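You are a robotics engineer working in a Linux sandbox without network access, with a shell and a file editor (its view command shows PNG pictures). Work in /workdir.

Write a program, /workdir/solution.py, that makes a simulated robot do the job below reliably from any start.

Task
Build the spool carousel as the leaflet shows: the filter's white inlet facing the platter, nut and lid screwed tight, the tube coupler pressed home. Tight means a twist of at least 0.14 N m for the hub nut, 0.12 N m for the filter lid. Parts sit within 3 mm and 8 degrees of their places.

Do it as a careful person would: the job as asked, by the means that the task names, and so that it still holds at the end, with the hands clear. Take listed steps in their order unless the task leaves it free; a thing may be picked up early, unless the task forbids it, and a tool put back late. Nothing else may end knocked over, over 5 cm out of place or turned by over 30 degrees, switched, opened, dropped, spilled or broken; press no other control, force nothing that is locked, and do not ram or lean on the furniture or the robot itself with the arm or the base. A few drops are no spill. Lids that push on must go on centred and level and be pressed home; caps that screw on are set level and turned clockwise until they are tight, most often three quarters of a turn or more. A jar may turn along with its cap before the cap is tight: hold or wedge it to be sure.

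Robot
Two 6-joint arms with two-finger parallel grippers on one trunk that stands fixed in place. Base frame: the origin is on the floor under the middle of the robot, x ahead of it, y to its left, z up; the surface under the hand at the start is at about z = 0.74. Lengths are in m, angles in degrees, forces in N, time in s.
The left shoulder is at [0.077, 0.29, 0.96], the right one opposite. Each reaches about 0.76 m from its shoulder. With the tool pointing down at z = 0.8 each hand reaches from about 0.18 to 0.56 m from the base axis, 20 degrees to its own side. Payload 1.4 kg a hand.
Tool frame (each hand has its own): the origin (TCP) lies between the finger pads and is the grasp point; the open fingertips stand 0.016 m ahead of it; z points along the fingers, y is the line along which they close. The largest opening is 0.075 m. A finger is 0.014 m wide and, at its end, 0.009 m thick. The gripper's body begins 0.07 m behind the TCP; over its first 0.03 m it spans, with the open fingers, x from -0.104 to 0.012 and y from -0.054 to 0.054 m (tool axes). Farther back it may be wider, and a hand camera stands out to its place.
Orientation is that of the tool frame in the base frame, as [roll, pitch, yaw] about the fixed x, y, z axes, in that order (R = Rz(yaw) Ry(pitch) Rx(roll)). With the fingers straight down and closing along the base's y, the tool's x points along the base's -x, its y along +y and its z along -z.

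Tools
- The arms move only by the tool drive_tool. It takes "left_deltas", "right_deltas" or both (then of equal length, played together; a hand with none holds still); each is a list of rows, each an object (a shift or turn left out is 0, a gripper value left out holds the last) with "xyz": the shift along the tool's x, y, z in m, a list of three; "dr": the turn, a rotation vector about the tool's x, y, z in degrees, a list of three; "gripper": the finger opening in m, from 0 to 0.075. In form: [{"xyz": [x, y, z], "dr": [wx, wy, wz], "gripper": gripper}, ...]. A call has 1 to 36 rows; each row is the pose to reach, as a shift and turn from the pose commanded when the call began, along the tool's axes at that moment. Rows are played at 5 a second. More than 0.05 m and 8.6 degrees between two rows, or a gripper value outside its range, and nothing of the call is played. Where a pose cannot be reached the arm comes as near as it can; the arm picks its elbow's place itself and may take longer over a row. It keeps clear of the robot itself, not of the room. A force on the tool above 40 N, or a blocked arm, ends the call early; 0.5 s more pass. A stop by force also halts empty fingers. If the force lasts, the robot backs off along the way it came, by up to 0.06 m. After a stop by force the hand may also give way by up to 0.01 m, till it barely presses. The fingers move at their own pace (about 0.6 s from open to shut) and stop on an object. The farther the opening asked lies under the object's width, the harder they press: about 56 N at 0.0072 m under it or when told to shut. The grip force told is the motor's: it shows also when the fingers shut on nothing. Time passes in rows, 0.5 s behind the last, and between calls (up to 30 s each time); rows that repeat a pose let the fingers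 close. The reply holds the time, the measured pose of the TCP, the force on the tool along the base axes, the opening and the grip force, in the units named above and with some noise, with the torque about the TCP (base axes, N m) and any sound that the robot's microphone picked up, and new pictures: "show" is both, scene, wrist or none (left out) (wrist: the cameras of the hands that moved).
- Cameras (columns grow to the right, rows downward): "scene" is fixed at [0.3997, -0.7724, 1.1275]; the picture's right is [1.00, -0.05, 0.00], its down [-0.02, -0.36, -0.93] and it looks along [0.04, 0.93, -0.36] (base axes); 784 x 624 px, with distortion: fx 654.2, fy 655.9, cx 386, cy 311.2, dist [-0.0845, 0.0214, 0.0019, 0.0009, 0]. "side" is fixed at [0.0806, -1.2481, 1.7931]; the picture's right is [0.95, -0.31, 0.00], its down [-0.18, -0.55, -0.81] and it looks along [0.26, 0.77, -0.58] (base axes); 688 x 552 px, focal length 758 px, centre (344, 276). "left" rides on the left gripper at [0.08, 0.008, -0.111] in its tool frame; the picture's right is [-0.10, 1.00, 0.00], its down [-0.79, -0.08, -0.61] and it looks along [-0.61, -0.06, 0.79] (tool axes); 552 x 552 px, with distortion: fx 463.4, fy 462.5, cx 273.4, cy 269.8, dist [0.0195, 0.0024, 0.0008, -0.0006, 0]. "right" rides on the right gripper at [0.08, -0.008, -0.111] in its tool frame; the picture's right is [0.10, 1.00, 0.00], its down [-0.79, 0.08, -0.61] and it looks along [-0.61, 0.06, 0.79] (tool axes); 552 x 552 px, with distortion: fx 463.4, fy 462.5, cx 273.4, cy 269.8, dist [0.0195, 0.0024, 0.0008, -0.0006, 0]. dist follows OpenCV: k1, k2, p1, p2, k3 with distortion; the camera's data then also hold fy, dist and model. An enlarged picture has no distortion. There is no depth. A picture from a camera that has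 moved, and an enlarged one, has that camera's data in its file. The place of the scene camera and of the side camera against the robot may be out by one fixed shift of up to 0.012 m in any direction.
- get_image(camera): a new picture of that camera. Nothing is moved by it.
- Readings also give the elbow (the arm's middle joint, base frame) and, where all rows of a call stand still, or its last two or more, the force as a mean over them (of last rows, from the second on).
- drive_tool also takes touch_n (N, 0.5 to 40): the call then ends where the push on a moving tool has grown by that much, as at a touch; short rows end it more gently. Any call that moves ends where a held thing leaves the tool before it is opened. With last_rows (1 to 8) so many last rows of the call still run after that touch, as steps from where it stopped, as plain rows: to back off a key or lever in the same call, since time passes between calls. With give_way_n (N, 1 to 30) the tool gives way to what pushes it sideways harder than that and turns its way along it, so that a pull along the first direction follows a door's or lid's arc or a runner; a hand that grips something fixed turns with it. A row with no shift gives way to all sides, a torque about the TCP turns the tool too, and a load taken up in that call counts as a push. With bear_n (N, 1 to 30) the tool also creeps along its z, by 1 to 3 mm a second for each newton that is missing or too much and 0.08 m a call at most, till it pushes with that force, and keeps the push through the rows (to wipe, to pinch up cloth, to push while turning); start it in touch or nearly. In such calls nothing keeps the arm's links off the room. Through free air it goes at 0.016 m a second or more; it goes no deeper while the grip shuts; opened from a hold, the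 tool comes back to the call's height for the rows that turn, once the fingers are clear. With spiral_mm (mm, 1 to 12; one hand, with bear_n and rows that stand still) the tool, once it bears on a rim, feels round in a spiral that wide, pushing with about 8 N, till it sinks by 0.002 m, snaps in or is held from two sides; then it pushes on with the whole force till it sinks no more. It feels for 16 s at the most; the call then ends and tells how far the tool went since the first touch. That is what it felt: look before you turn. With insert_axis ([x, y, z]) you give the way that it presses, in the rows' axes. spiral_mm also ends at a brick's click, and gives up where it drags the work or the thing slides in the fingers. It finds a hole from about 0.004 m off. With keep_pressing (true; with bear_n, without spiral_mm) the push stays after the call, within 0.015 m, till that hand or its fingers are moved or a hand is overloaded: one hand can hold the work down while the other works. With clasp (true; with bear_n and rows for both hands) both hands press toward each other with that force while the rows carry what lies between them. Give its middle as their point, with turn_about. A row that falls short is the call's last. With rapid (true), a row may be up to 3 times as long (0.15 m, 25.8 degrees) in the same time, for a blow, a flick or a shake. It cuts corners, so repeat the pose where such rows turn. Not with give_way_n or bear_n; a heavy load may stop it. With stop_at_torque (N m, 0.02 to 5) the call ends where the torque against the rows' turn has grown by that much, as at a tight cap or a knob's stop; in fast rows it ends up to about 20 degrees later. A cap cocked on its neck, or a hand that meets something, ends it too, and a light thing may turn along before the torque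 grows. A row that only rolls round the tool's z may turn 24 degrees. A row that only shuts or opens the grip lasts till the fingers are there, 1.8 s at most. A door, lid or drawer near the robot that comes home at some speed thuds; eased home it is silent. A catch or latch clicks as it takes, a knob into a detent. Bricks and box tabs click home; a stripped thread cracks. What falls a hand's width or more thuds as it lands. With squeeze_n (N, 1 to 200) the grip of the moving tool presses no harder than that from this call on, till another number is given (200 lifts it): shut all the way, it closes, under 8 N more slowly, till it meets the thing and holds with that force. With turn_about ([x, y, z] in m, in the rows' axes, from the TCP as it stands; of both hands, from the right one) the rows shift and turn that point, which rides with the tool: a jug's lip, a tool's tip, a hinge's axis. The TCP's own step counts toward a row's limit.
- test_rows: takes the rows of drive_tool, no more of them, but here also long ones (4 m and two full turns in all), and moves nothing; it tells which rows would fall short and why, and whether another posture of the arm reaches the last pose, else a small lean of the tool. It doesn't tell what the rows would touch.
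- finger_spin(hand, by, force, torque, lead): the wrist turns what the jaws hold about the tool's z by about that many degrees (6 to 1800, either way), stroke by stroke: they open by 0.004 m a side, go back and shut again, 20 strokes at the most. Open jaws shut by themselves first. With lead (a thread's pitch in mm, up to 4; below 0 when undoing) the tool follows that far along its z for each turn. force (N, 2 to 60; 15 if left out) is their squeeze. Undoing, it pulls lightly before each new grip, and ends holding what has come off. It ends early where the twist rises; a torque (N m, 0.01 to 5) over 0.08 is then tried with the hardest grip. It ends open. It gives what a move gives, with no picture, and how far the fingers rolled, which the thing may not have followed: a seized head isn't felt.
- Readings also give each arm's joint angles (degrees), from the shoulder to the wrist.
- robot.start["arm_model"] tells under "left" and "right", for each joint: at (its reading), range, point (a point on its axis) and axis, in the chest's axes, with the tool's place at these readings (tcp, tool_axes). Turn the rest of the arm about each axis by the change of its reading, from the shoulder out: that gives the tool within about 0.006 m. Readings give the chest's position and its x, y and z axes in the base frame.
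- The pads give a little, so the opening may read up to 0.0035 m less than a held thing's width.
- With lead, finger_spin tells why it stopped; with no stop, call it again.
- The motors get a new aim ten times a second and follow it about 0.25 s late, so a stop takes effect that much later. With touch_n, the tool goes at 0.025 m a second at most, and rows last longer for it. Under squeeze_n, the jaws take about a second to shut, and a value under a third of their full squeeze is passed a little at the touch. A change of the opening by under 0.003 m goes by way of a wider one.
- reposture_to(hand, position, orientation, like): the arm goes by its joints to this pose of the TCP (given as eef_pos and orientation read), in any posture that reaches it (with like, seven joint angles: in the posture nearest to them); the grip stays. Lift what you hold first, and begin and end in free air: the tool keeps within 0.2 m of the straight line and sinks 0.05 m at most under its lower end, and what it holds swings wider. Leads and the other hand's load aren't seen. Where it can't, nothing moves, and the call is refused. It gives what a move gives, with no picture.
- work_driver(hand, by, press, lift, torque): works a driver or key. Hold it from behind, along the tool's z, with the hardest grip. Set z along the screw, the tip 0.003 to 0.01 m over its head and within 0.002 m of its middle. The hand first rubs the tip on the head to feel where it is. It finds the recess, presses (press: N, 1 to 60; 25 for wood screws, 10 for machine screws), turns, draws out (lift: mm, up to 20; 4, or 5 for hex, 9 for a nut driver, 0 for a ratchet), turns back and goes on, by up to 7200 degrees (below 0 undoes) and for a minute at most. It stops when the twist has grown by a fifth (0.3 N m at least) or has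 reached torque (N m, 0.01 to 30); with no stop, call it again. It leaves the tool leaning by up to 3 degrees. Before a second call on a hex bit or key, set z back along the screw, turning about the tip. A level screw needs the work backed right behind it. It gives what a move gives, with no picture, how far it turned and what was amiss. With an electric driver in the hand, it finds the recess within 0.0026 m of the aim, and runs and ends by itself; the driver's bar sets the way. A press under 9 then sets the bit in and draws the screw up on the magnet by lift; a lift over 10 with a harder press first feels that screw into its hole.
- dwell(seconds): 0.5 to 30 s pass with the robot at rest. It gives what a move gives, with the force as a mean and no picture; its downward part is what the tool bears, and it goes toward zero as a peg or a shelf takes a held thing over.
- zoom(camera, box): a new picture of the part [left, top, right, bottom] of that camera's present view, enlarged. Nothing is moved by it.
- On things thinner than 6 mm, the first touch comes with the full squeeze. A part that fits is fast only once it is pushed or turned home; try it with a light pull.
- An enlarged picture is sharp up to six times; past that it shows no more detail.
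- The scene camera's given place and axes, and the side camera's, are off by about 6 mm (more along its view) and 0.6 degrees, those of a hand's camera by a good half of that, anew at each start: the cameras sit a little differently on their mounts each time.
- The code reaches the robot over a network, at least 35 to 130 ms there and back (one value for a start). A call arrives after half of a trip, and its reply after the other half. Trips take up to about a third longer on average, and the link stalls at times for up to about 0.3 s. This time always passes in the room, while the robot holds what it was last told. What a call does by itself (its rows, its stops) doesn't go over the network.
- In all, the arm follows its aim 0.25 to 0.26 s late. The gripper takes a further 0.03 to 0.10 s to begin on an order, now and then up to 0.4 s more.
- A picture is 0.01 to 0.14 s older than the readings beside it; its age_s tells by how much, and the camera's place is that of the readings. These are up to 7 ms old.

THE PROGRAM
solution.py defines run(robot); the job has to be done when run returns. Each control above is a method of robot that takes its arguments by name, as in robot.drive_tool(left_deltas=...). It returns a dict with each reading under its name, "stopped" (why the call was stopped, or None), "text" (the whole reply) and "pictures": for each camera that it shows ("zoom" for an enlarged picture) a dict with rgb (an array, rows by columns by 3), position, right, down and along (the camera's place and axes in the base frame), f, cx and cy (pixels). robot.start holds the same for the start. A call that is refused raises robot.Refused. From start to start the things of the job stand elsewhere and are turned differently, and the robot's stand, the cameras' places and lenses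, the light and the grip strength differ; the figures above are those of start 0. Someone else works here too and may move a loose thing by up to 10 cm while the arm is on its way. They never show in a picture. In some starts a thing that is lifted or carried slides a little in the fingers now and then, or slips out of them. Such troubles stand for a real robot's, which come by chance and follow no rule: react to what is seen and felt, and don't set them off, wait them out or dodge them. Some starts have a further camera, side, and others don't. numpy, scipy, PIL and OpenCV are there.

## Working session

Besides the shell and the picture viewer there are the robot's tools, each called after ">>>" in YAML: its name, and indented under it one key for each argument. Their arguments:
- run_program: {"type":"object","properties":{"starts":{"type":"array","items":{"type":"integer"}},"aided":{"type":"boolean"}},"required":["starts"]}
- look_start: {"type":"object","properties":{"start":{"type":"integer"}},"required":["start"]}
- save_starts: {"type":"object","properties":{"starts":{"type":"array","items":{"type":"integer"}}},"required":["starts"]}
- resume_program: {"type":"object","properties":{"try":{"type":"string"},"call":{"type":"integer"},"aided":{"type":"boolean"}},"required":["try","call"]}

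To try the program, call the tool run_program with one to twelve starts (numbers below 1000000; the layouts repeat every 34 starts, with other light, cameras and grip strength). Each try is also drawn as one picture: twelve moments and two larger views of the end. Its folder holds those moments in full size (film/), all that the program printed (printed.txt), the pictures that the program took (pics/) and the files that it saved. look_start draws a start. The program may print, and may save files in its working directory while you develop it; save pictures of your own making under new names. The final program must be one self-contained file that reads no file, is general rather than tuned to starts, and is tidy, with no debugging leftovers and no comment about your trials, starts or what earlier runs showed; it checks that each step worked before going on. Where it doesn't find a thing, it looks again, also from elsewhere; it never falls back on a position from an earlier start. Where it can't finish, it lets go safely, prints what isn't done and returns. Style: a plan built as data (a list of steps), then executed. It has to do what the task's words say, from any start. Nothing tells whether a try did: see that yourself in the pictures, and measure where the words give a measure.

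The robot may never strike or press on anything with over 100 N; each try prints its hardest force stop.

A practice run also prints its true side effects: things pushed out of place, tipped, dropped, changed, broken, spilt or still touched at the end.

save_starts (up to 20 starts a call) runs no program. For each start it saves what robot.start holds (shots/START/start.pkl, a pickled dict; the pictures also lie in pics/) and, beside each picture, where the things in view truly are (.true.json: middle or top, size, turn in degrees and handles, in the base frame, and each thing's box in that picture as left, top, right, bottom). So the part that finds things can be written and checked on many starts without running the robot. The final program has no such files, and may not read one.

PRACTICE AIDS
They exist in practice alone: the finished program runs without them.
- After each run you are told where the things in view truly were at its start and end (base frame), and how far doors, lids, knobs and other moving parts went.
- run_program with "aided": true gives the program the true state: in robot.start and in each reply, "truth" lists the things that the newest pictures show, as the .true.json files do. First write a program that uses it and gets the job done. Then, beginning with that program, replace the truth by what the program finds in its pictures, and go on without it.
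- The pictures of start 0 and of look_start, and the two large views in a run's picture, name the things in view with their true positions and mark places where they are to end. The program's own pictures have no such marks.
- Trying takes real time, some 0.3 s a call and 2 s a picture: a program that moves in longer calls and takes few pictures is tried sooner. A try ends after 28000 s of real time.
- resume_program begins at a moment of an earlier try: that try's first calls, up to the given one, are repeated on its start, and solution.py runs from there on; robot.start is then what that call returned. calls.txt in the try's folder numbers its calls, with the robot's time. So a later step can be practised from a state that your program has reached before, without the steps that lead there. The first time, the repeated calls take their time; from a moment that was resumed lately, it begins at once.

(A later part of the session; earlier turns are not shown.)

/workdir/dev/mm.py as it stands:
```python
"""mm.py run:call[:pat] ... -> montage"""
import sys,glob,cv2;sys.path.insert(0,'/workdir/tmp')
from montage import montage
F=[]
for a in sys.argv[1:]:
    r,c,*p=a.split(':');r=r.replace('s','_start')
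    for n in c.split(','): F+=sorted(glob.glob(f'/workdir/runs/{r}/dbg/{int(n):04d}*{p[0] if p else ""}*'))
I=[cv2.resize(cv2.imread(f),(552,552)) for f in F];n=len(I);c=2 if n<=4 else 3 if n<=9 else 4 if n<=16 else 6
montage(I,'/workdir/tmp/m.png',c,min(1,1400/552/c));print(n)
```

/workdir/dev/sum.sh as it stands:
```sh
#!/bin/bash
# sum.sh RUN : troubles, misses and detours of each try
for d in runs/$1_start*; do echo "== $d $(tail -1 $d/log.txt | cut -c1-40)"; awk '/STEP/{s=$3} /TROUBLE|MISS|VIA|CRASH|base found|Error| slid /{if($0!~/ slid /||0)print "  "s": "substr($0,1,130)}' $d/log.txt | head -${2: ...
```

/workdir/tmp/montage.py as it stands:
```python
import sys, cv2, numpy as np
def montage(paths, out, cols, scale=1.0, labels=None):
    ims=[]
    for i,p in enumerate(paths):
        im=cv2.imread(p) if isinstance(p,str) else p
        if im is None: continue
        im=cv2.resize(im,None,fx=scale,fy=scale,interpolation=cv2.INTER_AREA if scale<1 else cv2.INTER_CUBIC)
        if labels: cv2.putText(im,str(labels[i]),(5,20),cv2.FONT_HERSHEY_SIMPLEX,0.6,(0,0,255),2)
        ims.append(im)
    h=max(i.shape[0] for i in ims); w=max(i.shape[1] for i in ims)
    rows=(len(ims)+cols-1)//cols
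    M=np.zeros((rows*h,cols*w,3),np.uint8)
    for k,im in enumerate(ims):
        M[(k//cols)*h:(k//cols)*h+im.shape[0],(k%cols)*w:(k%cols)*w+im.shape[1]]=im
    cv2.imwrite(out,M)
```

>>> run_program:
  starts: [15,16,17,18,19,20,21,22]

```text
start 15: the program ran to its end; ended at 1644 s after 792 calls; force stops 1, the hardest at 40 N; side effects: none; picture: runs/028_start15/film.png
truly, at the start (base frame, m): carousel base middle [0.421, 0.088, 0.773], turned -91.0 degrees; ball cage middle [0.372, 0.402, 0.749], turned 96.0 degrees; steel ball middle [0.674, 0.081, 0.749], turned 39.0 degrees; steel ball middle [0.56, 0.254, 0.749], turned -130.0 degrees; steel ball middle [0.319, 0.265, 0.749], turned -11.0 degrees; steel ball middle [0.478, -0.129, 0.749], turned -147.0 degrees; steel ball middle [0.6, -0.023, 0.755], turned 44.0 degrees; steel ball middle [0.313, 0.063, 0.749], turned -42.0 degrees; spool platter middle [0.541, 0.407, 0.753], turned 141.0 degrees; ball bearing middle [0.599, 0.189, 0.759], turned -91.0 degrees; hub adapter middle [0.387, -0.084, 0.751], turned -18.0 degrees; brass washer middle [0.597, 0.134, 0.757], turned -91.0 degrees; filter post middle [0.596, 0.074, 0.786], turned -91.0 degrees; filter housing middle [0.36, -0.257, 0.759], turned -114.0 degrees; felt wiper middle [0.585, -0.172, 0.749], turned -56.0 degrees; hub nut middle [0.31, -0.073, 0.746], turned -129.0 degrees
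truly, at the end (base frame, m): carousel base middle [0.421, 0.088, 0.773], turned -91.0 degrees; ball cage middle [0.422, 0.122, 0.755], turned 37.0 degrees; steel ball middle [0.427, 0.081, 0.755], turned 35.0 degrees; steel ball middle [0.416, 0.163, 0.755], turned -66.0 degrees; steel ball middle [0.46, 0.106, 0.755], turned -39.0 degrees; steel ball middle [0.383, 0.138, 0.755], turned -101.0 degrees; steel ball middle [0.389, 0.096, 0.755], turned -11.0 degrees; steel ball middle [0.455, 0.147, 0.755], turned -33.0 degrees; spool platter middle [0.422, 0.122, 0.778], turned 99.0 degrees; ball bearing middle [0.422, 0.122, 0.787], turned 70.0 degrees; hub adapter middle [0.422, 0.122, 0.78], turned 113.0 degrees; brass washer middle [0.422, 0.122, 0.792], turned -105.0 degrees; filter post middle [0.419, 0.002, 0.786], turned -91.0 degrees; filter housing middle [0.419, 0.006, 0.831], turned -91.0 degrees; felt wiper middle [0.419, 0.002, 0.839], turned -172.0 degrees; hub nut middle [0.422, 0.122, 0.8], turned -113.0 degrees
The carousel is built.

start 16: the program ran to its end; ended at 1220 s after 633 calls; force stops 0; side effects: none; picture: runs/028_start16/film.png
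truly, at the start (base frame, m): carousel base middle [0.291, 0.091, 0.773], turned 99.0 degrees; ball cage middle [0.284, 0.399, 0.749], turned 141.0 degrees; steel ball middle [0.387, 0.449, 0.749], turned 49.0 degrees; steel ball middle [0.409, -0.001, 0.749], turned -37.0 degrees; steel ball middle [0.241, -0.137, 0.749], turned 89.0 degrees; steel ball middle [0.585, 0.057, 0.749], turned -13.0 degrees; steel ball middle [0.239, -0.066, 0.749], turned -85.0 degrees; steel ball middle [0.318, -0.129, 0.749], turned -91.0 degrees; spool platter middle [0.516, 0.324, 0.753], turned -171.0 degrees; ball bearing middle [0.516, 0.205, 0.759], turned -90.0 degrees; hub adapter middle [0.381, -0.105, 0.751], turned -178.0 degrees; brass washer middle [0.516, 0.15, 0.757], turned -90.0 degrees; filter post middle [0.516, 0.09, 0.786], turned -90.0 degrees; filter housing middle [0.257, -0.262, 0.759], turned -17.0 degrees; felt wiper middle [0.414, 0.094, 0.75], turned 82.0 degrees; hub nut middle [0.494, -0.189, 0.746], turned -165.0 degrees
truly, at the end (base frame, m): carousel base middle [0.291, 0.091, 0.773], turned 99.0 degrees; ball cage middle [0.297, 0.058, 0.755], turned 55.0 degrees; steel ball middle [0.314, 0.019, 0.755], turned -24.0 degrees; steel ball middle [0.321, 0.091, 0.755], turned 13.0 degrees; steel ball middle [0.28, 0.096, 0.755], turned 110.0 degrees; steel ball middle [0.272, 0.024, 0.755], turned -28.0 degrees; steel ball middle [0.339, 0.053, 0.755], turned -59.0 degrees; steel ball middle [0.255, 0.061, 0.755], turned -113.0 degrees; spool platter middle [0.296, 0.058, 0.778], turned 133.0 degrees; ball bearing middle [0.296, 0.057, 0.787], turned -129.0 degrees; hub adapter middle [0.296, 0.058, 0.78], turned -144.0 degrees; brass washer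 middle [0.297, 0.058, 0.792], turned 158.0 degrees; filter post middle [0.279, 0.176, 0.786], turned -171.0 degrees; filter housing middle [0.279, 0.172, 0.831], turned 98.0 degrees; felt wiper middle [0.279, 0.176, 0.839], turned 172.0 degrees; hub nut middle [0.297, 0.057, 0.8], turned -83.0 degrees
The carousel is built.

start 17: the program ran to its end; ended at 1505 s after 782 calls; force stops 0; side effects: none; picture: runs/028_start17/film.png
truly, at the start (base frame, m): carousel base middle [0.358, -0.04, 0.773], turned -93.0 degrees; ball cage middle [0.416, 0.302, 0.749], turned -23.0 degrees; steel ball middle [0.325, 0.167, 0.749], turned 40.0 degrees; steel ball middle [0.343, -0.206, 0.749], turned 169.0 degrees; steel ball middle [0.581, -0.197, 0.749], turned 74.0 degrees; steel ball middle [0.611, 0.077, 0.749], turned 46.0 degrees; steel ball middle [0.483, -0.219, 0.749], turned 2.0 degrees; steel ball middle [0.419, 0.165, 0.749], turned 84.0 degrees; spool platter middle [0.578, 0.269, 0.753], turned -2.0 degrees; ball bearing middle [0.566, 0.105, 0.759], turned -90.0 degrees; hub adapter middle [0.282, -0.195, 0.751], turned 178.0 degrees; brass washer middle [0.566, 0.05, 0.757], turned -90.0 degrees; filter post middle [0.566, -0.01, 0.786], turned -90.0 degrees; filter housing middle [0.486, -0.3, 0.759], turned -30.0 degrees; felt wiper middle [0.492, -0.181, 0.749], turned -12.0 degrees; hub nut middle [0.299, -0.34, 0.746], turned -122.0 degrees
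truly, at the end (base frame, m): carousel base middle [0.358, -0.04, 0.773], turned -93.0 degrees; ball cage middle [0.36, -0.005, 0.755], turned -69.0 degrees; steel ball middle [0.387, 0.027, 0.755], turned 78.0 degrees; steel ball middle [0.402, -0.012, 0.755], turned 159.0 degrees; steel ball middle [0.334, -0.037, 0.755], turned 117.0 degrees; steel ball middle [0.375, -0.045, 0.755], turned 43.0 degrees; steel ball middle [0.345, 0.034, 0.755], turned 86.0 degrees; steel ball middle [0.319, 0.002, 0.755], turned -53.0 degrees; spool platter middle [0.36, -0.005, 0.778], turned -32.0 degrees; ball bearing middle [0.36, -0.005, 0.787], turned 85.0 degrees; hub adapter middle [0.36, -0.006, 0.78], turned -174.0 degrees; brass washer middle [0.36, -0.006, 0.792], turned -121.0 degrees; filter post middle [0.353, -0.125, 0.786], turned -3.0 degrees; filter housing middle [0.354, -0.121, 0.831], turned -94.0 degrees; felt wiper middle [0.353, -0.125, 0.839], turned 49.0 degrees; hub nut middle [0.36, -0.006, 0.8], turned -25.0 degrees
The carousel is built.

start 18: the program ran to its end; ended at 1197 s after 650 calls; force stops 0; side effects: none; picture: runs/028_start18/film.png
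truly, at the start (base frame, m): carousel base middle [0.401, 0.084, 0.773], turned -92.0 degrees; ball cage middle [0.365, 0.353, 0.749], turned -35.0 degrees; steel ball middle [0.447, 0.246, 0.749], turned 20.0 degrees; steel ball middle [0.6, -0.075, 0.749], turned 61.0 degrees; steel ball middle [0.674, 0.277, 0.749], turned 21.0 degrees; steel ball middle [0.505, 0.245, 0.749], turned 10.0 degrees; steel ball middle [0.425, -0.27, 0.749], turned 19.0 degrees; steel ball middle [0.357, -0.123, 0.749], turned 6.0 degrees; spool platter middle [0.543, 0.392, 0.753], turned 68.0 degrees; ball bearing middle [0.619, 0.211, 0.759], turned -86.0 degrees; hub adapter middle [0.459, -0.159, 0.751], turned 147.0 degrees; brass washer middle [0.623, 0.156, 0.757], turned -86.0 degrees; filter post middle [0.627, 0.096, 0.786], turned -86.0 degrees; filter housing middle [0.54, -0.253, 0.759], turned -66.0 degrees; felt wiper middle [0.518, 0.033, 0.749], turned -159.0 degrees; hub nut middle [0.361, -0.07, 0.746], turned 163.0 degrees
truly, at the end (base frame, m): carousel base middle [0.401, 0.084, 0.773], turned -92.0 degrees; ball cage middle [0.402, 0.118, 0.755], turned -73.0 degrees; steel ball middle [0.442, 0.109, 0.755], turned 5.0 degrees; steel ball middle [0.413, 0.078, 0.755], turned -18.0 degrees; steel ball middle [0.372, 0.088, 0.755], turned -54.0 degrees; steel ball middle [0.431, 0.149, 0.755], turned 31.0 degrees; steel ball middle [0.361, 0.127, 0.755], turned 123.0 degrees; steel ball middle [0.39, 0.159, 0.755], turned 127.0 degrees; spool platter middle [0.402, 0.118, 0.778], turned 117.0 degrees; ball bearing middle [0.402, 0.118, 0.787], turned 60.0 degrees; hub adapter middle [0.402, 0.118, 0.78], turned -48.0 degrees; brass washer middle [0.402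, 0.117, 0.792], turned -57.0 degrees; filter post middle [0.399, -0.002, 0.786], turned 178.0 degrees; filter housing middle [0.399, 0.002, 0.831], turned -93.0 degrees; felt wiper middle [0.398, -0.003, 0.839], turned -20.0 degrees; hub nut middle [0.402, 0.118, 0.8], turned -120.0 degrees
The carousel is built.

start 19: the program ran to its end; ended at 1520 s after 765 calls; force stops 0; side effects: none; picture: runs/028_start19/film.png
truly, at the start (base frame, m): carousel base middle [0.36, 0.018, 0.773], turned 76.0 degrees; ball cage middle [0.39, 0.215, 0.749], turned 174.0 degrees; steel ball middle [0.611, 0.145, 0.749], turned -159.0 degrees; steel ball middle [0.332, 0.295, 0.749], turned -87.0 degrees; steel ball middle [0.514, 0.247, 0.749], turned -65.0 degrees; steel ball middle [0.278, -0.129, 0.749], turned -91.0 degrees; steel ball middle [0.322, -0.21, 0.749], turned -86.0 degrees; steel ball middle [0.476, -0.137, 0.749], turned 100.0 degrees; spool platter middle [0.51, 0.384, 0.753], turned 82.0 degrees; ball bearing middle [0.566, 0.155, 0.759], turned -90.0 degrees; hub adapter middle [0.351, -0.15, 0.751], turned -100.0 degrees; brass washer middle [0.566, 0.1, 0.757], turned -90.0 degrees; filter post middle [0.566, 0.04, 0.786], turned -90.0 degrees; filter housing middle [0.259, -0.206, 0.759], turned -63.0 degrees; felt wiper middle [0.473, 0.143, 0.75], turned 90.0 degrees; hub nut middle [0.449, -0.291, 0.746], turned -7.0 degrees
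truly, at the end (base frame, m): carousel base middle [0.36, 0.018, 0.773], turned 76.0 degrees; ball cage middle [0.352, -0.015, 0.755], turned 100.0 degrees; steel ball middle [0.36, -0.057, 0.755], turned 160.0 degrees; steel ball middle [0.385, 0.012, 0.755], turned -101.0 degrees; steel ball middle [0.321, -0.042, 0.755], turned -157.0 degrees; steel ball middle [0.392, -0.029, 0.755], turned -114.0 degrees; steel ball middle [0.346, 0.026, 0.755], turned -5.0 degrees; steel ball middle [0.313, -0.002, 0.755], turned -176.0 degrees; spool platter middle [0.352, -0.015, 0.778], turned 23.0 degrees; ball bearing middle [0.352, -0.015, 0.787], turned -164.0 degrees; hub adapter middle [0.352, -0.016, 0.78], turned -67.0 degrees; brass washer middle [0.352, -0.015, 0.792], turned -155.0 degrees; filter post middle [0.431, 0.089, 0.752], turned -104.0 degrees; filter housing middle [0.268, -0.158, 0.759], turned 30.0 degrees; felt wiper middle [0.473, 0.143, 0.75], turned 90.0 degrees; hub nut middle [0.352, -0.015, 0.8], turned 76.0 degrees
Stopped: nothing bears the housing.
Not fitted: housing, felt, lid, coupler.

start 20: the program ran to its end; ended at 1315 s after 733 calls; force stops 0; side effects: none; picture: runs/028_start20/film.png
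truly, at the start (base frame, m): carousel base middle [0.43, 0.095, 0.773], turned -91.0 degrees; ball cage middle [0.389, 0.293, 0.749], turned -143.0 degrees; steel ball middle [0.324, 0.105, 0.749], turned -47.0 degrees; steel ball middle [0.639, -0.159, 0.749], turned 121.0 degrees; steel ball middle [0.485, -0.114, 0.749], turned 49.0 degrees; steel ball middle [0.449, -0.075, 0.749], turned -92.0 degrees; steel ball middle [0.326, 0.191, 0.749], turned 88.0 degrees; steel ball middle [0.388, -0.118, 0.749], turned 157.0 degrees; spool platter middle [0.57, 0.366, 0.753], turned 55.0 degrees; ball bearing middle [0.616, 0.217, 0.759], turned -86.0 degrees; hub adapter middle [0.325, -0.158, 0.751], turned 30.0 degrees; brass washer middle [0.62, 0.162, 0.757], turned -86.0 degrees; filter post middle [0.624, 0.102, 0.786], turned -86.0 degrees; filter housing middle [0.443, -0.188, 0.759], turned -33.0 degrees; felt wiper middle [0.594, -0.212, 0.749], turned 162.0 degrees; hub nut middle [0.449, -0.272, 0.746], turned 0.0 degrees
truly, at the end (base frame, m): carousel base middle [0.43, 0.095, 0.773], turned -91.0 degrees; ball cage middle [0.431, 0.129, 0.755], turned -161.0 degrees; steel ball middle [0.438, 0.171, 0.755], turned -1.0 degrees; steel ball middle [0.462, 0.102, 0.755], turned 156.0 degrees; steel ball middle [0.423, 0.088, 0.755], turned 28.0 degrees; steel ball middle [0.392, 0.115, 0.755], turned -166.0 degrees; steel ball middle [0.47, 0.142, 0.755], turned 84.0 degrees; steel ball middle [0.398, 0.156, 0.755], turned -79.0 degrees; spool platter middle [0.431, 0.129, 0.778], turned -13.0 degrees; ball bearing middle [0.431, 0.129, 0.787], turned -107.0 degrees; hub adapter middle [0.431, 0.129, 0.78], turned -109.0 degrees; filter post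 middle [0.428, 0.009, 0.786], turned -91.0 degrees; filter housing middle [0.428, 0.013, 0.831], turned -91.0 degrees; felt wiper middle [0.428, 0.009, 0.839], turned -131.0 degrees; hub nut middle [0.431, 0.129, 0.8], turned 91.0 degrees; filter lid middle [0.428, 0.009, 0.851], turned 67.0 degrees
The carousel is built.

start 21: the program ran to its end; ended at 1288 s after 700 calls; force stops 0; side effects: none; picture: runs/028_start21/film.png
truly, at the start (base frame, m): carousel base middle [0.342, 0.011, 0.773], turned -94.0 degrees; ball cage middle [0.32, 0.256, 0.749], turned 5.0 degrees; steel ball middle [0.47, 0.25, 0.749], turned 47.0 degrees; steel ball middle [0.413, 0.195, 0.749], turned -95.0 degrees; steel ball middle [0.424, -0.088, 0.749], turned -89.0 degrees; steel ball middle [0.449, -0.257, 0.749], turned 59.0 degrees; steel ball middle [0.311, -0.237, 0.749], turned -147.0 degrees; steel ball middle [0.483, 0.185, 0.749], turned 88.0 degrees; spool platter middle [0.556, 0.369, 0.753], turned -64.0 degrees; ball bearing middle [0.609, 0.068, 0.759], turned -95.0 degrees; hub adapter middle [0.363, -0.167, 0.751], turned -90.0 degrees; brass washer middle [0.605, 0.014, 0.757], turned -95.0 degrees; filter post middle [0.6, -0.046, 0.786], turned -95.0 degrees; filter housing middle [0.295, -0.302, 0.759], turned 170.0 degrees; felt wiper middle [0.534, -0.247, 0.749], turned 49.0 degrees; hub nut middle [0.271, -0.176, 0.746], turned -93.0 degrees
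truly, at the end (base frame, m): carousel base middle [0.342, 0.011, 0.773], turned -94.0 degrees; ball cage middle [0.344, 0.045, 0.755], turned -28.0 degrees; steel ball middle [0.38, 0.067, 0.755], turned 26.0 degrees; steel ball middle [0.382, 0.025, 0.755], turned -111.0 degrees; steel ball middle [0.345, 0.003, 0.755], turned -154.0 degrees; steel ball middle [0.31, 0.023, 0.755], turned -148.0 degrees; steel ball middle [0.307, 0.064, 0.755], turned -47.0 degrees; steel ball middle [0.342, 0.087, 0.755], turned 149.0 degrees; spool platter middle [0.345, 0.044, 0.778], turned 31.0 degrees; ball bearing middle [0.344, 0.045, 0.787], turned -120.0 degrees; hub adapter middle [0.344, 0.044, 0.78], turned -75.0 degrees; brass washer middle [0.344, 0.045, 0.792], turned -106.0 degrees; filter post middle [0.337, -0.075, 0.786], turned -4.0 degrees; filter housing middle [0.337, -0.072, 0.831], turned -95.0 degrees; felt wiper middle [0.337, -0.076, 0.839], turned 81.0 degrees; hub nut middle [0.344, 0.044, 0.8], turned -50.0 degrees
The carousel is built.

start 22: the program ran to its end; ended at 1312 s after 671 calls; force stops 0; side effects: none; picture: runs/028_start22/film.png
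truly, at the start (base frame, m): carousel base middle [0.424, 0.086, 0.773], turned -92.0 degrees; ball cage middle [0.415, 0.304, 0.749], turned 40.0 degrees; steel ball middle [0.425, -0.055, 0.749], turned -95.0 degrees; steel ball middle [0.522, 0.279, 0.749], turned 177.0 degrees; steel ball middle [0.676, -0.12, 0.749], turned 170.0 degrees; steel ball middle [0.461, -0.094, 0.749], turned -34.0 degrees; steel ball middle [0.368, -0.11, 0.749], turned 74.0 degrees; steel ball middle [0.355, -0.06, 0.749], turned -111.0 degrees; spool platter middle [0.605, 0.385, 0.753], turned 82.0 degrees; ball bearing middle [0.602, 0.186, 0.759], turned -87.0 degrees; hub adapter middle [0.55, -0.288, 0.751], turned -77.0 degrees; brass washer middle [0.604, 0.131, 0.757], turned -87.0 degrees; filter post middle [0.607, 0.071, 0.786], turned -87.0 degrees; filter housing middle [0.405, -0.254, 0.759], turned -57.0 degrees; felt wiper middle [0.665, 0.255, 0.749], turned 0.0 degrees; hub nut middle [0.317, 0.063, 0.746], turned -87.0 degrees
truly, at the end (base frame, m): carousel base middle [0.434, 0.114, 0.773], turned -92.0 degrees; ball cage middle [0.435, 0.148, 0.755], turned -2.0 degrees; steel ball middle [0.416, 0.185, 0.755], turned 32.0 degrees; steel ball middle [0.477, 0.146, 0.755], turned 162.0 degrees; steel ball middle [0.454, 0.111, 0.755], turned -157.0 degrees; steel ball middle [0.413, 0.112, 0.755], turned -47.0 degrees; steel ball middle [0.394, 0.15, 0.755], turned 4.0 degrees; steel ball middle [0.458, 0.184, 0.755], turned -29.0 degrees; spool platter middle [0.436, 0.149, 0.778], turned 84.0 degrees; ball bearing middle [0.436, 0.148, 0.787], turned -142.0 degrees; hub adapter middle [0.436, 0.148, 0.78], turned -30.0 degrees; filter post middle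 [0.431, 0.028, 0.786], turned -92.0 degrees; filter housing middle [0.431, 0.032, 0.831], turned -94.0 degrees; felt wiper middle [0.43, 0.028, 0.839], turned -42.0 degrees; hub nut middle [0.435, 0.148, 0.8], turned -27.0 degrees; filter lid middle [0.431, 0.028, 0.851], turned -23.0 degrees
The carousel is built.
```

```bash
cd /workdir; dev/sum.sh 028 22 | cut -c1-150
```

```text
== runs/028_start15 [792] END real 2853
  ball: [159] ball left 6.89 at 663 84 759 yaw -8 pitch 35 VIA [0.38 0.26]
  ball: [223] TROUBLE the ball was not where it had been seen
  ball: [240] ball left 7.34 at 663 84 758 yaw -3 pitch 35 VIA [0.38 0.26]
  ball: [253] TROUBLE the ball was not where it had been seen
  ball: [318] TROUBLE the ball was not where it had been seen
  ball: [335] post left 9.37 at 587 76 821 yaw -10 pitch 25 VIA [0.38 0.3 ]
== runs/028_start16 [633] END real 2159
  housing: [460] TROUBLE there is no room to take the housing
  housing: [464] housing right 2.51 at 258 -257 773 yaw -7 pitch -9 VIA [ 0.28 -0.1 ]
== runs/028_start17 [782] END real 2669
  cage: [56]   MISS
  bearing: [264]   MISS
  post: [481]   MISS
  post: [504] TROUBLE the post did not stay in its place
  post: [524]   MISS
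  post: [530]   MISS
  post: [536]   MISS
  post: [543]   MISS
  post: [550]   MISS
  post: [551] TROUBLE the post does not go in
  housing: [597]   MISS
  housing: [603]   MISS
  housing: [609]   MISS
  housing: [616]   MISS
  housing: [627]   MISS
  housing: [628] TROUBLE the housing does not go in
== runs/028_start18 [650] END real 2206
  washer: [281] TROUBLE the fingers did not get hold of the washer
== runs/028_start19 [765] END real 2515
  housing: [492] TROUBLE nothing bears the housing
  housing: [521] TROUBLE nothing bears the housing
  housing: [547] TROUBLE nothing bears the housing
  housing: [570]   base found 0.80 (-0.3 -1.8 0.1 | 0.5 0.2 0.6)
  housing: [570] TROUBLE the base was not where it had been
  housing: [579] TROUBLE nothing bears the housing
  housing: [605] TROUBLE nothing bears the housing
  housing: [630] TROUBLE nothing bears the housing
  housing: [656] TROUBLE nothing bears the housing
  housing: [680] TROUBLE nothing bears the housing
  housing: [706] TROUBLE nothing bears the housing
  housing: [733] TROUBLE nothing bears the housing
  housing: [758] TROUBLE nothing bears the housing
== runs/028_start20 [733] END real 2349
  ball: [164] ball right 5.37 at 640 -159 758 yaw 23 pitch 35 VIA [ 0.38 -0.06]
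  bearing: [260] TROUBLE the fingers did not get hold of the bearing
  nut: [310] TROUBLE the nut was not where it had been seen
  housing: [557]   MISS
  felt: [591]   MISS
  felt: [601]   MISS
  coupler: [711] TROUBLE the coupler stands too high
== runs/028_start21 [700] END real 2304
  platter: [211]   MISS
  bearing: [251] bearing left 5.99 at 595 68 775 yaw -18 pitch 30 VIA [0.38 0.16]
  bearing: [282]   MISS
  nut: [321] TROUBLE the nut was not where it had been seen
  housing: [526]   MISS
  housing: [532]   MISS
  housing: [538]   MISS
  housing: [544]   MISS
  housing: [554]   MISS
  housing: [555] TROUBLE the housing does not go in
== runs/028_start22 [671] END real 2274
  cage: [52]   base found 0.91 (10.2 28.1 -0.9 | -0.1 0.3 0.0)
  cage: [52] TROUBLE the base was not where it had been
  ball: [169] ball right 5.54 at 680 -119 757 yaw 32 pitch 45 VIA [0.32 0.02]
  washer: [276] TROUBLE the washer was not where it had been seen
  felt: [540]   MISS
```

View /workdir/runs/028_start20/film.png

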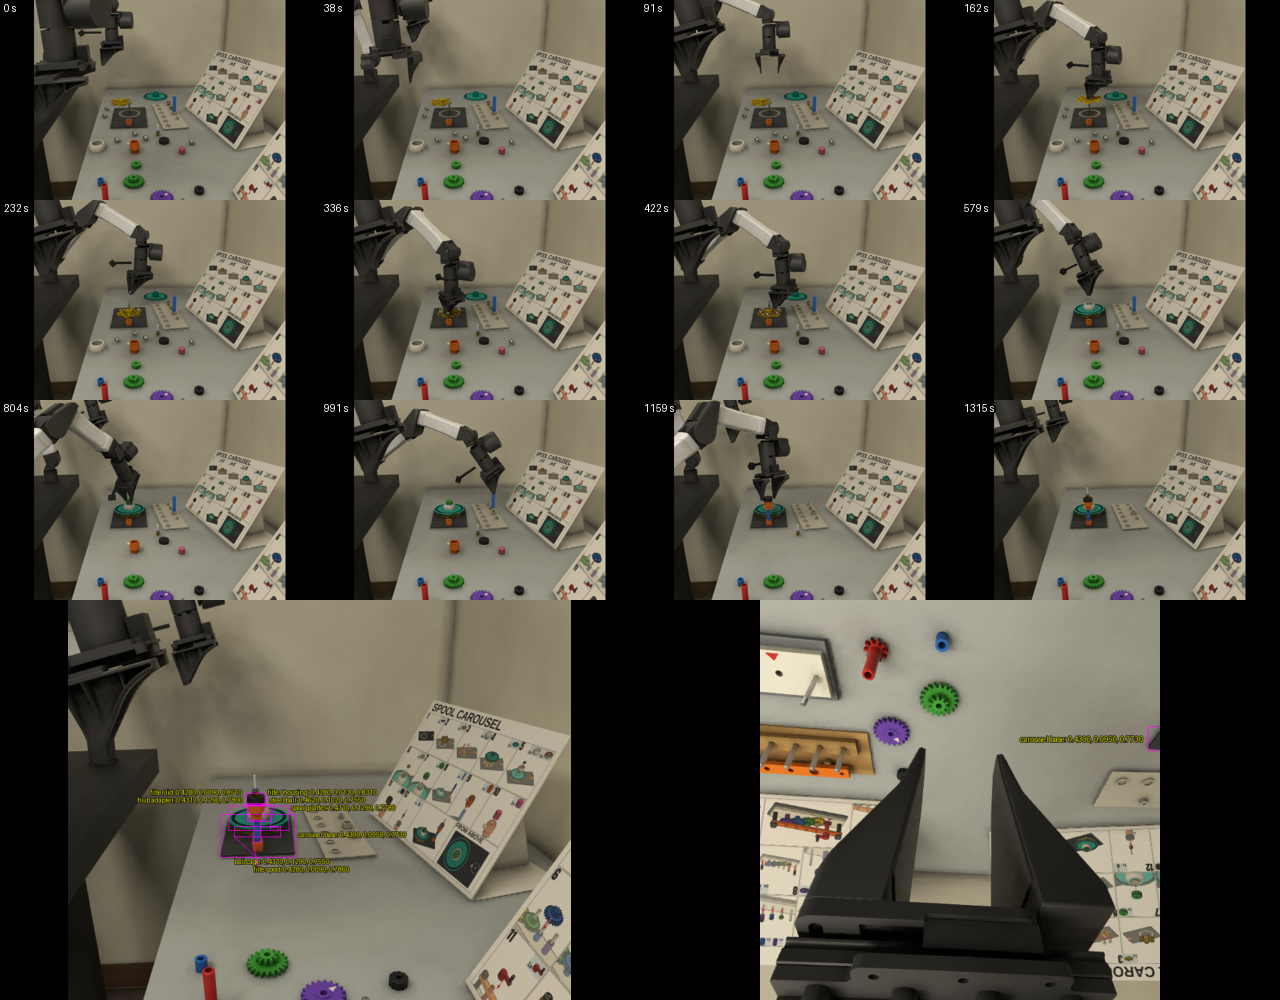

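```bash
cd /workdir; awk '/STEP post/{p=1} p{print; n++} n>62{exit}' runs/028_start19/log.txt | cut -c1-170
```

```text
[446] STEP post t 887.8
[446] post left 4.29 at 570 33 821 yaw -6 pitch 30 
[450]   measure post 0.75 0.99 53 (-4.3 1.8 -0.1 | 0.3 0.1 1.0)
[450]   measure post 0.74 0.98 55 (-1.2 1.4 -0.1 | 0.1 0.2 -87.4)
[450]   measure post 0.61 0.99 55 (84.1 -15.9 -0.0 | -78.0 -57.8 65.5)
[450]   grasp 3.85 at 566 35 821 yaw -5 pitch 25
[453]   measure post 0.62 0.92 70 (4.2 -0.7 -0.2 | -0.0 -0.0 1.8)
[453]   measure post 0.72 0.89 61 (9.1 -2.0 0.1 | -0.0 -0.1 -0.9)
[453]   measure post 0.59 0.99 60 (96.0 -20.4 0.1 | -77.7 -58.2 64.3)
[453]   grasp 4.37 at 574 33 821 yaw -6 pitch 30
[455]   down [ 0.55 -0.1   0.65] q3 53
[456]   shut 11.1 25.1 [ 2.12 -0.84  3.52]
[457]   put 2.97 at 388 97 865 yaw -15 pitch 30
[459]   held 0.60 53 (0.1 0.3 0.0 | 0.2 -0.0 -1.9)
[459]   slid 0.93 57 (2.3 0.4 -8.0 | 0.2 -2.9 -1.2)
[459]   base 0.83 65 (-1.4 0.9 0.4 | -0.2 0.3 -0.4) z -0.1
[459]   close 0.82 130 (-0.1 0.0 0.3 | -0.0 0.1 0.0)
[462]   settled [ 0.53  1.03 25.49]
[464]   held 0.79 57 (0.1 -0.1 0.2 | -0.1 0.0 0.1)
[464]   slid 0.83 59 (-1.1 0.0 1.0 | -0.1 -0.1 0.8)
[464]   base 0.63 107 (1.7 0.5 0.3 | 0.0 -0.3 -0.0) z 0.5
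[464]   close 0.68 215 (-0.2 0.0 0.7 | -0.1 0.1 0.1)
[464]   before [-0.66  0.33 24.69] q3 116
[465]   sunk to 14: [-0.58  1.29 12.83] [ 0.8 -2.2  2.1] 
[466]   sunk to 0: [ 0.91 -0.92 11.75] [-0.9  0.3  8.4] 
[467]   press 3 [ 1.51 -0.65 12.46] [ 2.9 -1.2  3.1] 
[468]   press 7 [ 0.41 -0.32 11.84] [ 3.6 -2.9  5.7] 
[469]   press 11 [ 0.07 -0.19 11.38] [-1.4  0.3  8.6] 
[470]   eased [ 1.11 -0.71 12.48]
[472]   base 0.57 66 (1.0 1.1 -1.3 | 0.2 -0.1 0.3) z -0.0
[473]   measure post 0.31 0.58 53 (-0.4 -0.2 0.3 | 0.6 -0.2 13.4)
[473] STEP housing t 933.6
[473] housing right 2.66 at 267 -211 773 yaw -73 pitch 15 
[477]   measure housing 0.82 0.96 212 (0.2 -0.1 0.1 | -0.2 -0.2 0.6)
[477]   measure housing 0.81 0.96 212 (0.2 -0.1 0.1 | -0.2 -0.2 0.6)
[477]   measure housing 0.29 0.82 171 (-5.0 15.3 15.9 | 88.7 -38.3 63.2)
[477]   measure housing 0.22 0.73 181 (-9.4 15.2 16.0 | 80.0 41.2 2.2)
[477]   measure housing 0.26 0.84 171 (-4.9 15.3 15.9 | 39.0 91.5 -74.9)
[477]   grasp 2.67 at 268 -213 773 yaw -74 pitch 15
[480]   measure housing 0.84 0.97 211 (-0.2 0.1 0.0 | -0.2 -0.1 0.0)
[480]   measure housing 0.83 0.96 212 (-0.2 0.1 -0.0 | -0.1 -0.0 -0.0)
[480]   measure housing 0.28 0.82 169 (-5.2 14.6 15.8 | 88.7 -37.8 62.7)
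[480]   measure housing 0.23 0.78 171 (-5.2 14.5 15.8 | 84.1 33.3 -7.2)
[480]   measure housing 0.31 0.85 175 (-6.9 14.1 15.9 | 31.3 93.0 -69.1)
[480]   grasp 2.68 at 268 -213 773 yaw -74 pitch 15
[481]   down [-0.62 -0.02 -0.54] q3 145
[482]   shut 30.9 21.9 [-0.74  0.21 -0.75]
[483]   put 1.88 at 391 96 880 yaw 65 pitch 15
[485]   held 0.78 177 (-0.9 -0.2 0.5 | 0.1 -0.3 -0.0)
[485]   slid 0.79 177 (-1.0 -0.2 0.6 | 0.1 -0.2 -0.2)
[485]   base 0.72 157 (-0.7 -1.7 0.5 | 0.1 0.1 0.2) z 0.5
[485]   close 0.88 311 (0.0 -0.5 1.3 | -0.1 0.2 0.1)
[486]   settled [-1.08 -0.16 19.39]
[488]   held 0.80 177 (-1.3 -0.2 0.5 | -0.1 -0.2 -0.3)
[488]   slid 0.80 177 (-1.4 -0.2 0.7 | 0.0 -0.2 -0.2)
[488]   base 0.80 150 (-1.3 -1.1 -1.2 | -0.1 -0.3 -0.3) z 0.5
[488]   close 0.87 251 (-0.0 -0.2 0.8 | -0.1 0.1 0.1)
[488]   before [-0.06  0.8  20.07] q3 42
[489]   sunk to 8: [-0.46 -1.09  8.34] [5.2 4.8 0.6] 
[490]   sunk to 0: [-1.09  0.38 -1.29] [0.1 0.6 1.6] 
[491]   press 3 [-3.54 -3.73 -6.42] [1.9 2.  0.6] 
[492]   press 7 [ -7.25  -8.61 -16.87] [-1.5 -0.6  0.2] 
[492] TROUBLE nothing bears the housing
```

```bash
cd /workdir; python3 dev/mm.py 028s19:450,473:post; ls runs/028_start19/dbg | awk -F_ '$1>=450 && $1<=473' | tr '\n' ' '
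```

```text
4
0450_111_post.jpg 0450_112_post.jpg 0450_113_post.jpg 0453_114_post.jpg 0453_115_post.jpg 0453_116_post.jpg 0459_117_held.jpg 0459_118_base.jpg 0464_119_held.jpg 0464_120_base.jpg 0472_121_base.jpg 0473_122_post.jpg 
```

View /workdir/tmp/m.png

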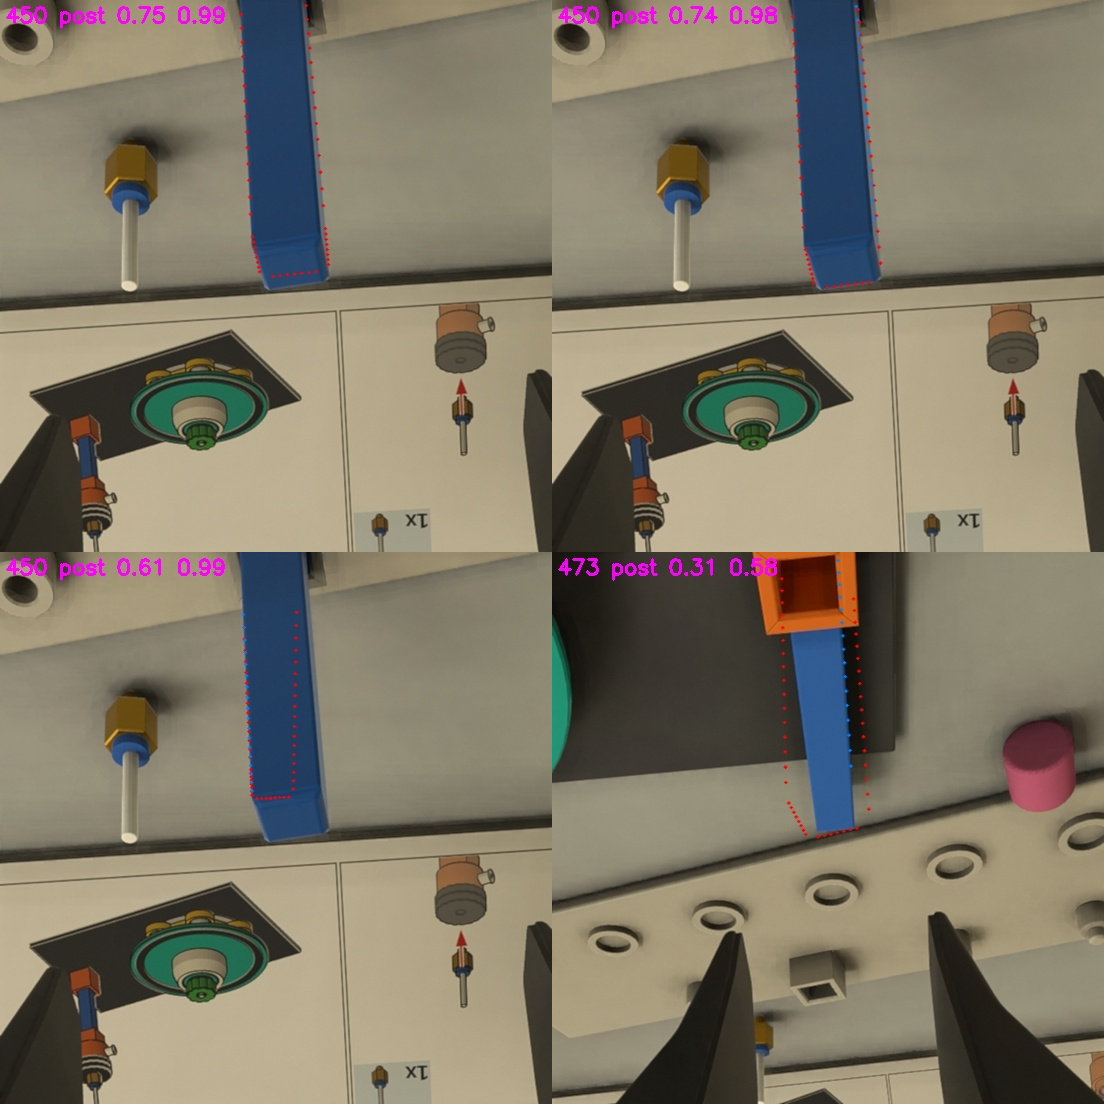

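```bash
cd /workdir; python3 dev/mm.py 028s19:453,464:; cat dev/mm.py | head -30
```

```text
5
"""mm.py run:call[:pat] ... -> montage"""
import sys,glob,cv2;sys.path.insert(0,'/workdir/tmp')
from montage import montage
F=[]
for a in sys.argv[1:]:
    r,c,*p=a.split(':');r=r.replace('s','_start')
    for n in c.split(','): F+=sorted(glob.glob(f'/workdir/runs/{r}/dbg/{int(n):04d}*{p[0] if p else ""}*'))
I=[cv2.resize(cv2.imread(f),(552,552)) for f in F];n=len(I);c=2 if n<=4 else 3 if n<=9 else 4 if n<=16 else 6
montage(I,'/workdir/tmp/m.png',c,min(1,1400/552/c));print(n)
```

View /workdir/tmp/m.png

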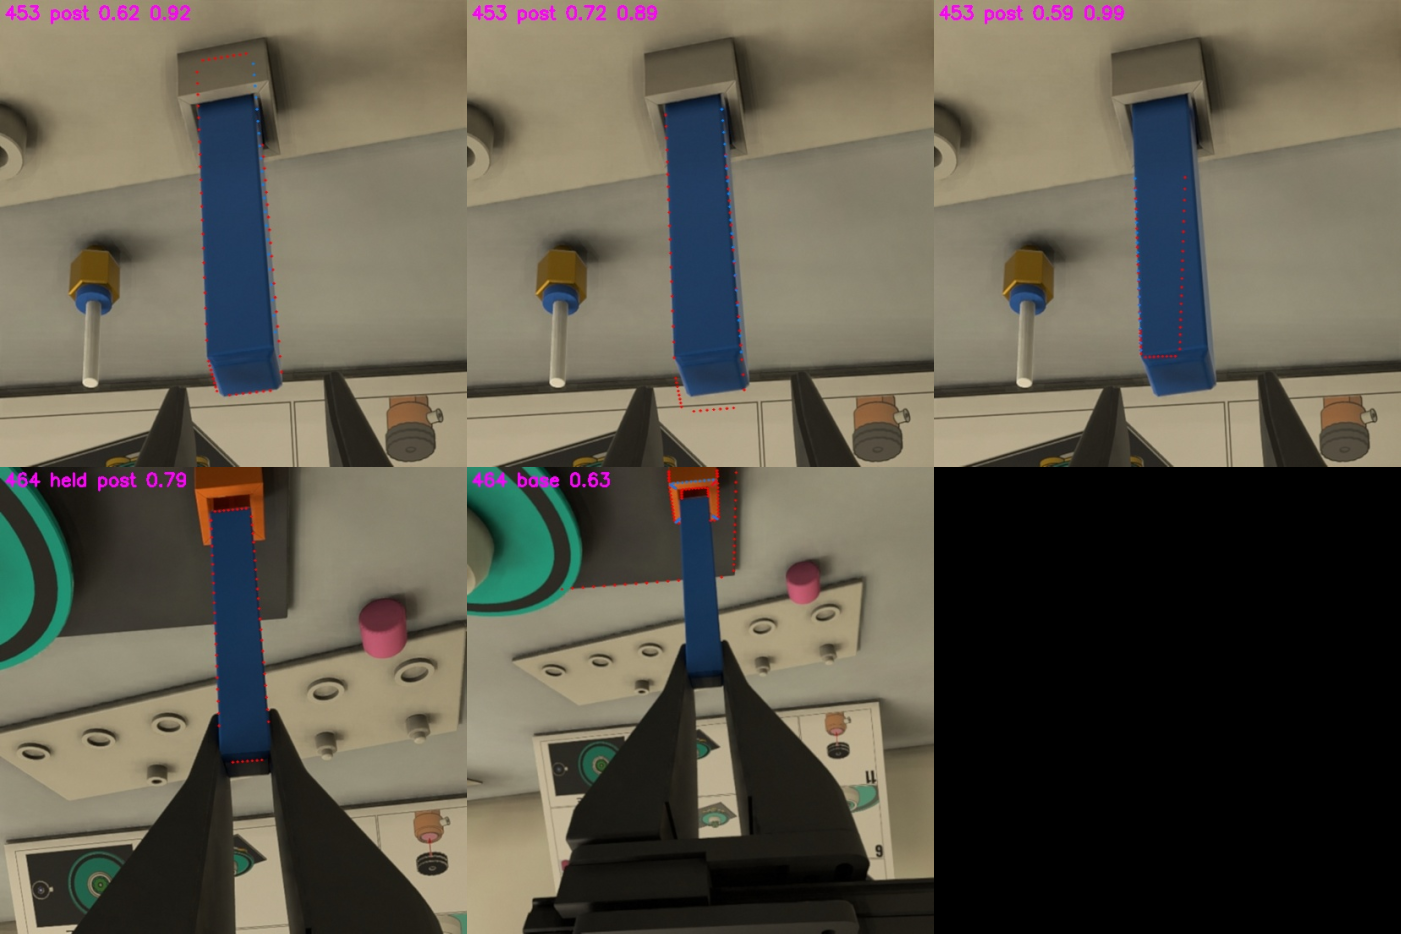

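```bash
cd /workdir; awk '/STEP post/{p=1} p{print; n++} n>75{exit}' runs/028_start17/log.txt | grep -v -E 'close|settled' | cut -c1-130
```

```text
[458] STEP post t 940.9
[458] post right 4.96 at 562 -11 821 yaw 2 pitch 30 
[460]   measure post 0.87 0.99 57 (-5.1 0.3 0.2 | -0.1 0.1 1.0)
[460]   grasp 4.77 at 557 -11 821 yaw 3 pitch 30
[463]   measure post 0.61 0.92 73 (0.1 0.6 -0.1 | -0.0 0.0 -0.3)
[463]   measure post 0.62 0.86 72 (0.5 0.6 -0.2 | -0.1 -0.2 -90.4)
[463]   measure post 0.52 0.99 63 (31.5 4.4 -0.2 | -74.1 63.4 -67.5)
[463]   grasp 4.80 at 557 -11 821 yaw 3 pitch 30
[464]   down [ 0.12 -0.34  0.96] q3 48
[465]   shut 11.3 23.2 [ 0.14 -0.23  1.46]
[466]   put 3.11 at 349 -125 863 yaw -3 pitch 30
[468]   held 0.62 64 (0.5 -0.2 0.3 | 0.4 0.5 0.2)
[468]   slid 0.87 63 (8.0 0.8 -7.0 | 0.7 -2.8 0.8)
[468]   base 0.71 120 (-0.6 -1.1 1.3 | 0.0 0.3 0.2) z 0.3
[475]   held 1.00 62 (0.7 0.1 0.3 | -0.2 0.3 0.4)
[475]   base 0.65 145 (4.6 -0.8 -1.0 | -0.0 -0.3 -0.5) z -0.0
[475]   before [-3.68 -0.78 26.29] q3 125
[476]   sunk to 14: [-0.36  0.22 14.25] [-0.7  0.2  2.3] 
[477]   sunk to 0: [ 5.32  1.52 13.01] [-0.7 -1.4 11.1] 
[478]   press 3 [ 4.73  1.84 13.64] [-1.4 -1.3  1.4] 
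[479]   press 7 [ 3.31  1.41 13.5 ] [0.8 0.2 2.6] 
[480]   press 11 [ 1.86  1.2  12.78] [-0.1 -1.6  6.1] 
[481]   eased [ 4.11  1.74 14.18]
[481]   MISS
[483]   held 0.69 49 (-0.4 -0.2 0.8 | -0.5 0.7 2.1)
[483]   slid 0.97 64 (-3.0 -0.8 -1.1 | -0.8 2.7 0.7)
[483]   base 0.74 130 (-3.1 1.7 0.8 | 0.1 0.1 0.7) z 1.0
[486]   held 0.91 64 (-0.0 -0.2 0.1 | -0.0 -0.1 0.0)
[486]   base 0.59 150 (1.5 -0.7 -2.0 | -0.0 -0.1 -0.3) z 0.1
[486]   before [-1.1  -0.1  26.42] q3 127
[487]   sunk to 14: [-0.86 -0.85 13.06] [0.1 1.  2.6] 
[488]   sunk to 0: [ 0.9   0.09 12.17] [-1.7 -1.3 11.8] 
[489]   press 3 [ 0.54 -0.29 12.39] [-0.2  0.3  1.8] 
[490]   press 7 [ 0.78 -0.   12.05] [-1.5 -2.   5.6] 
[491]   press 11 [-0.44 -0.39 11.55] [3.  1.8 9.1] 
[492]   eased [ 1.95  0.42 12.86]
[494]   base 0.62 106 (1.6 0.0 -0.4 | -0.1 0.0 -0.2) z -0.2
[495]   measure post 0.52 0.42 55 (2.0 -0.0 -0.4 | -0.3 -0.5 0.3)
[496]   base 0.71 182 (-1.6 2.4 -0.1 | 0.1 -0.2 0.3) z -0.3
[497]   measure post 0.05 0.00 60 (-0.7 0.2 7.1 | -0.4 -0.1 33.8)
[498]   base 0.67 252 (0.5 -1.9 0.1 | -0.1 0.2 -0.0) z -0.2
[499]   measure post 0.05 0.00 54 (2.2 3.5 -0.1 | -0.0 -0.2 -3.8)
[500]   base 0.68 149 (1.4 0.7 0.4 | 0.1 -0.2 -0.1) z 0.3
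[501]   measure post 0.19 0.02 58 (2.3 -0.3 6.7 | 2.5 0.6 10.1)
[504] found post 0.5 [ 449.13 -130.81  752.26] lying
[504] TROUBLE the post did not stay in its place
[506] post right 3.63 at 382 -127 762 yaw -4 pitch 25 
[508]   measure post 0.76 0.99 60 (-3.9 0.7 0.2 | -0.1 0.3 0.9)
[508]   measure post 0.76 0.99 60 (-3.9 0.7 0.2 | -0.1 0.4 0.9)
[508]   grasp 4.80 at 378 -127 763 yaw -3 pitch 25
[511]   measure post 0.80 0.99 58 (1.2 0.1 -0.5 | -0.1 -0.3 -0.2)
[511]   measure post 0.77 0.99 54 (1.3 0.1 -0.6 | -0.1 -0.5 -0.3)
[511]   grasp 4.41 at 379 -127 762 yaw -3 pitch 25
[516]   down [1.82 0.17 2.52] q3 124
[517]   shut 11.1 24.4 [1.58 0.86 2.83]
[518]   put 1.91 at 356 -138 857 yaw -94 pitch -64
[520]   held 0.97 39 (0.7 -0.4 0.0 | -0.1 0.2 -0.5)
[520]   base 0.82 145 (0.8 -1.2 -0.5 | -0.2 0.2 0.1) z -0.3
[523]   held 0.99 39 (0.5 0.1 0.1 | 0.1 0.2 -0.3)
[523]   base 0.81 135 (0.5 0.2 0.2 | 0.1 -0.0 0.0) z 0.0
[523]   before [ 0.06  0.02 25.51] q3 133
[524]   sunk to 14: [ 1.54  2.07 20.61] [-2.  -3.2  5.7] 
[524]   MISS
[526]   held 0.99 39 (1.0 -0.0 0.2 | -0.1 -0.6 -0.2)
[526]   base 0.81 143 (-0.5 0.2 -0.2 | 0.0 -0.1 0.1) z -0.1
```

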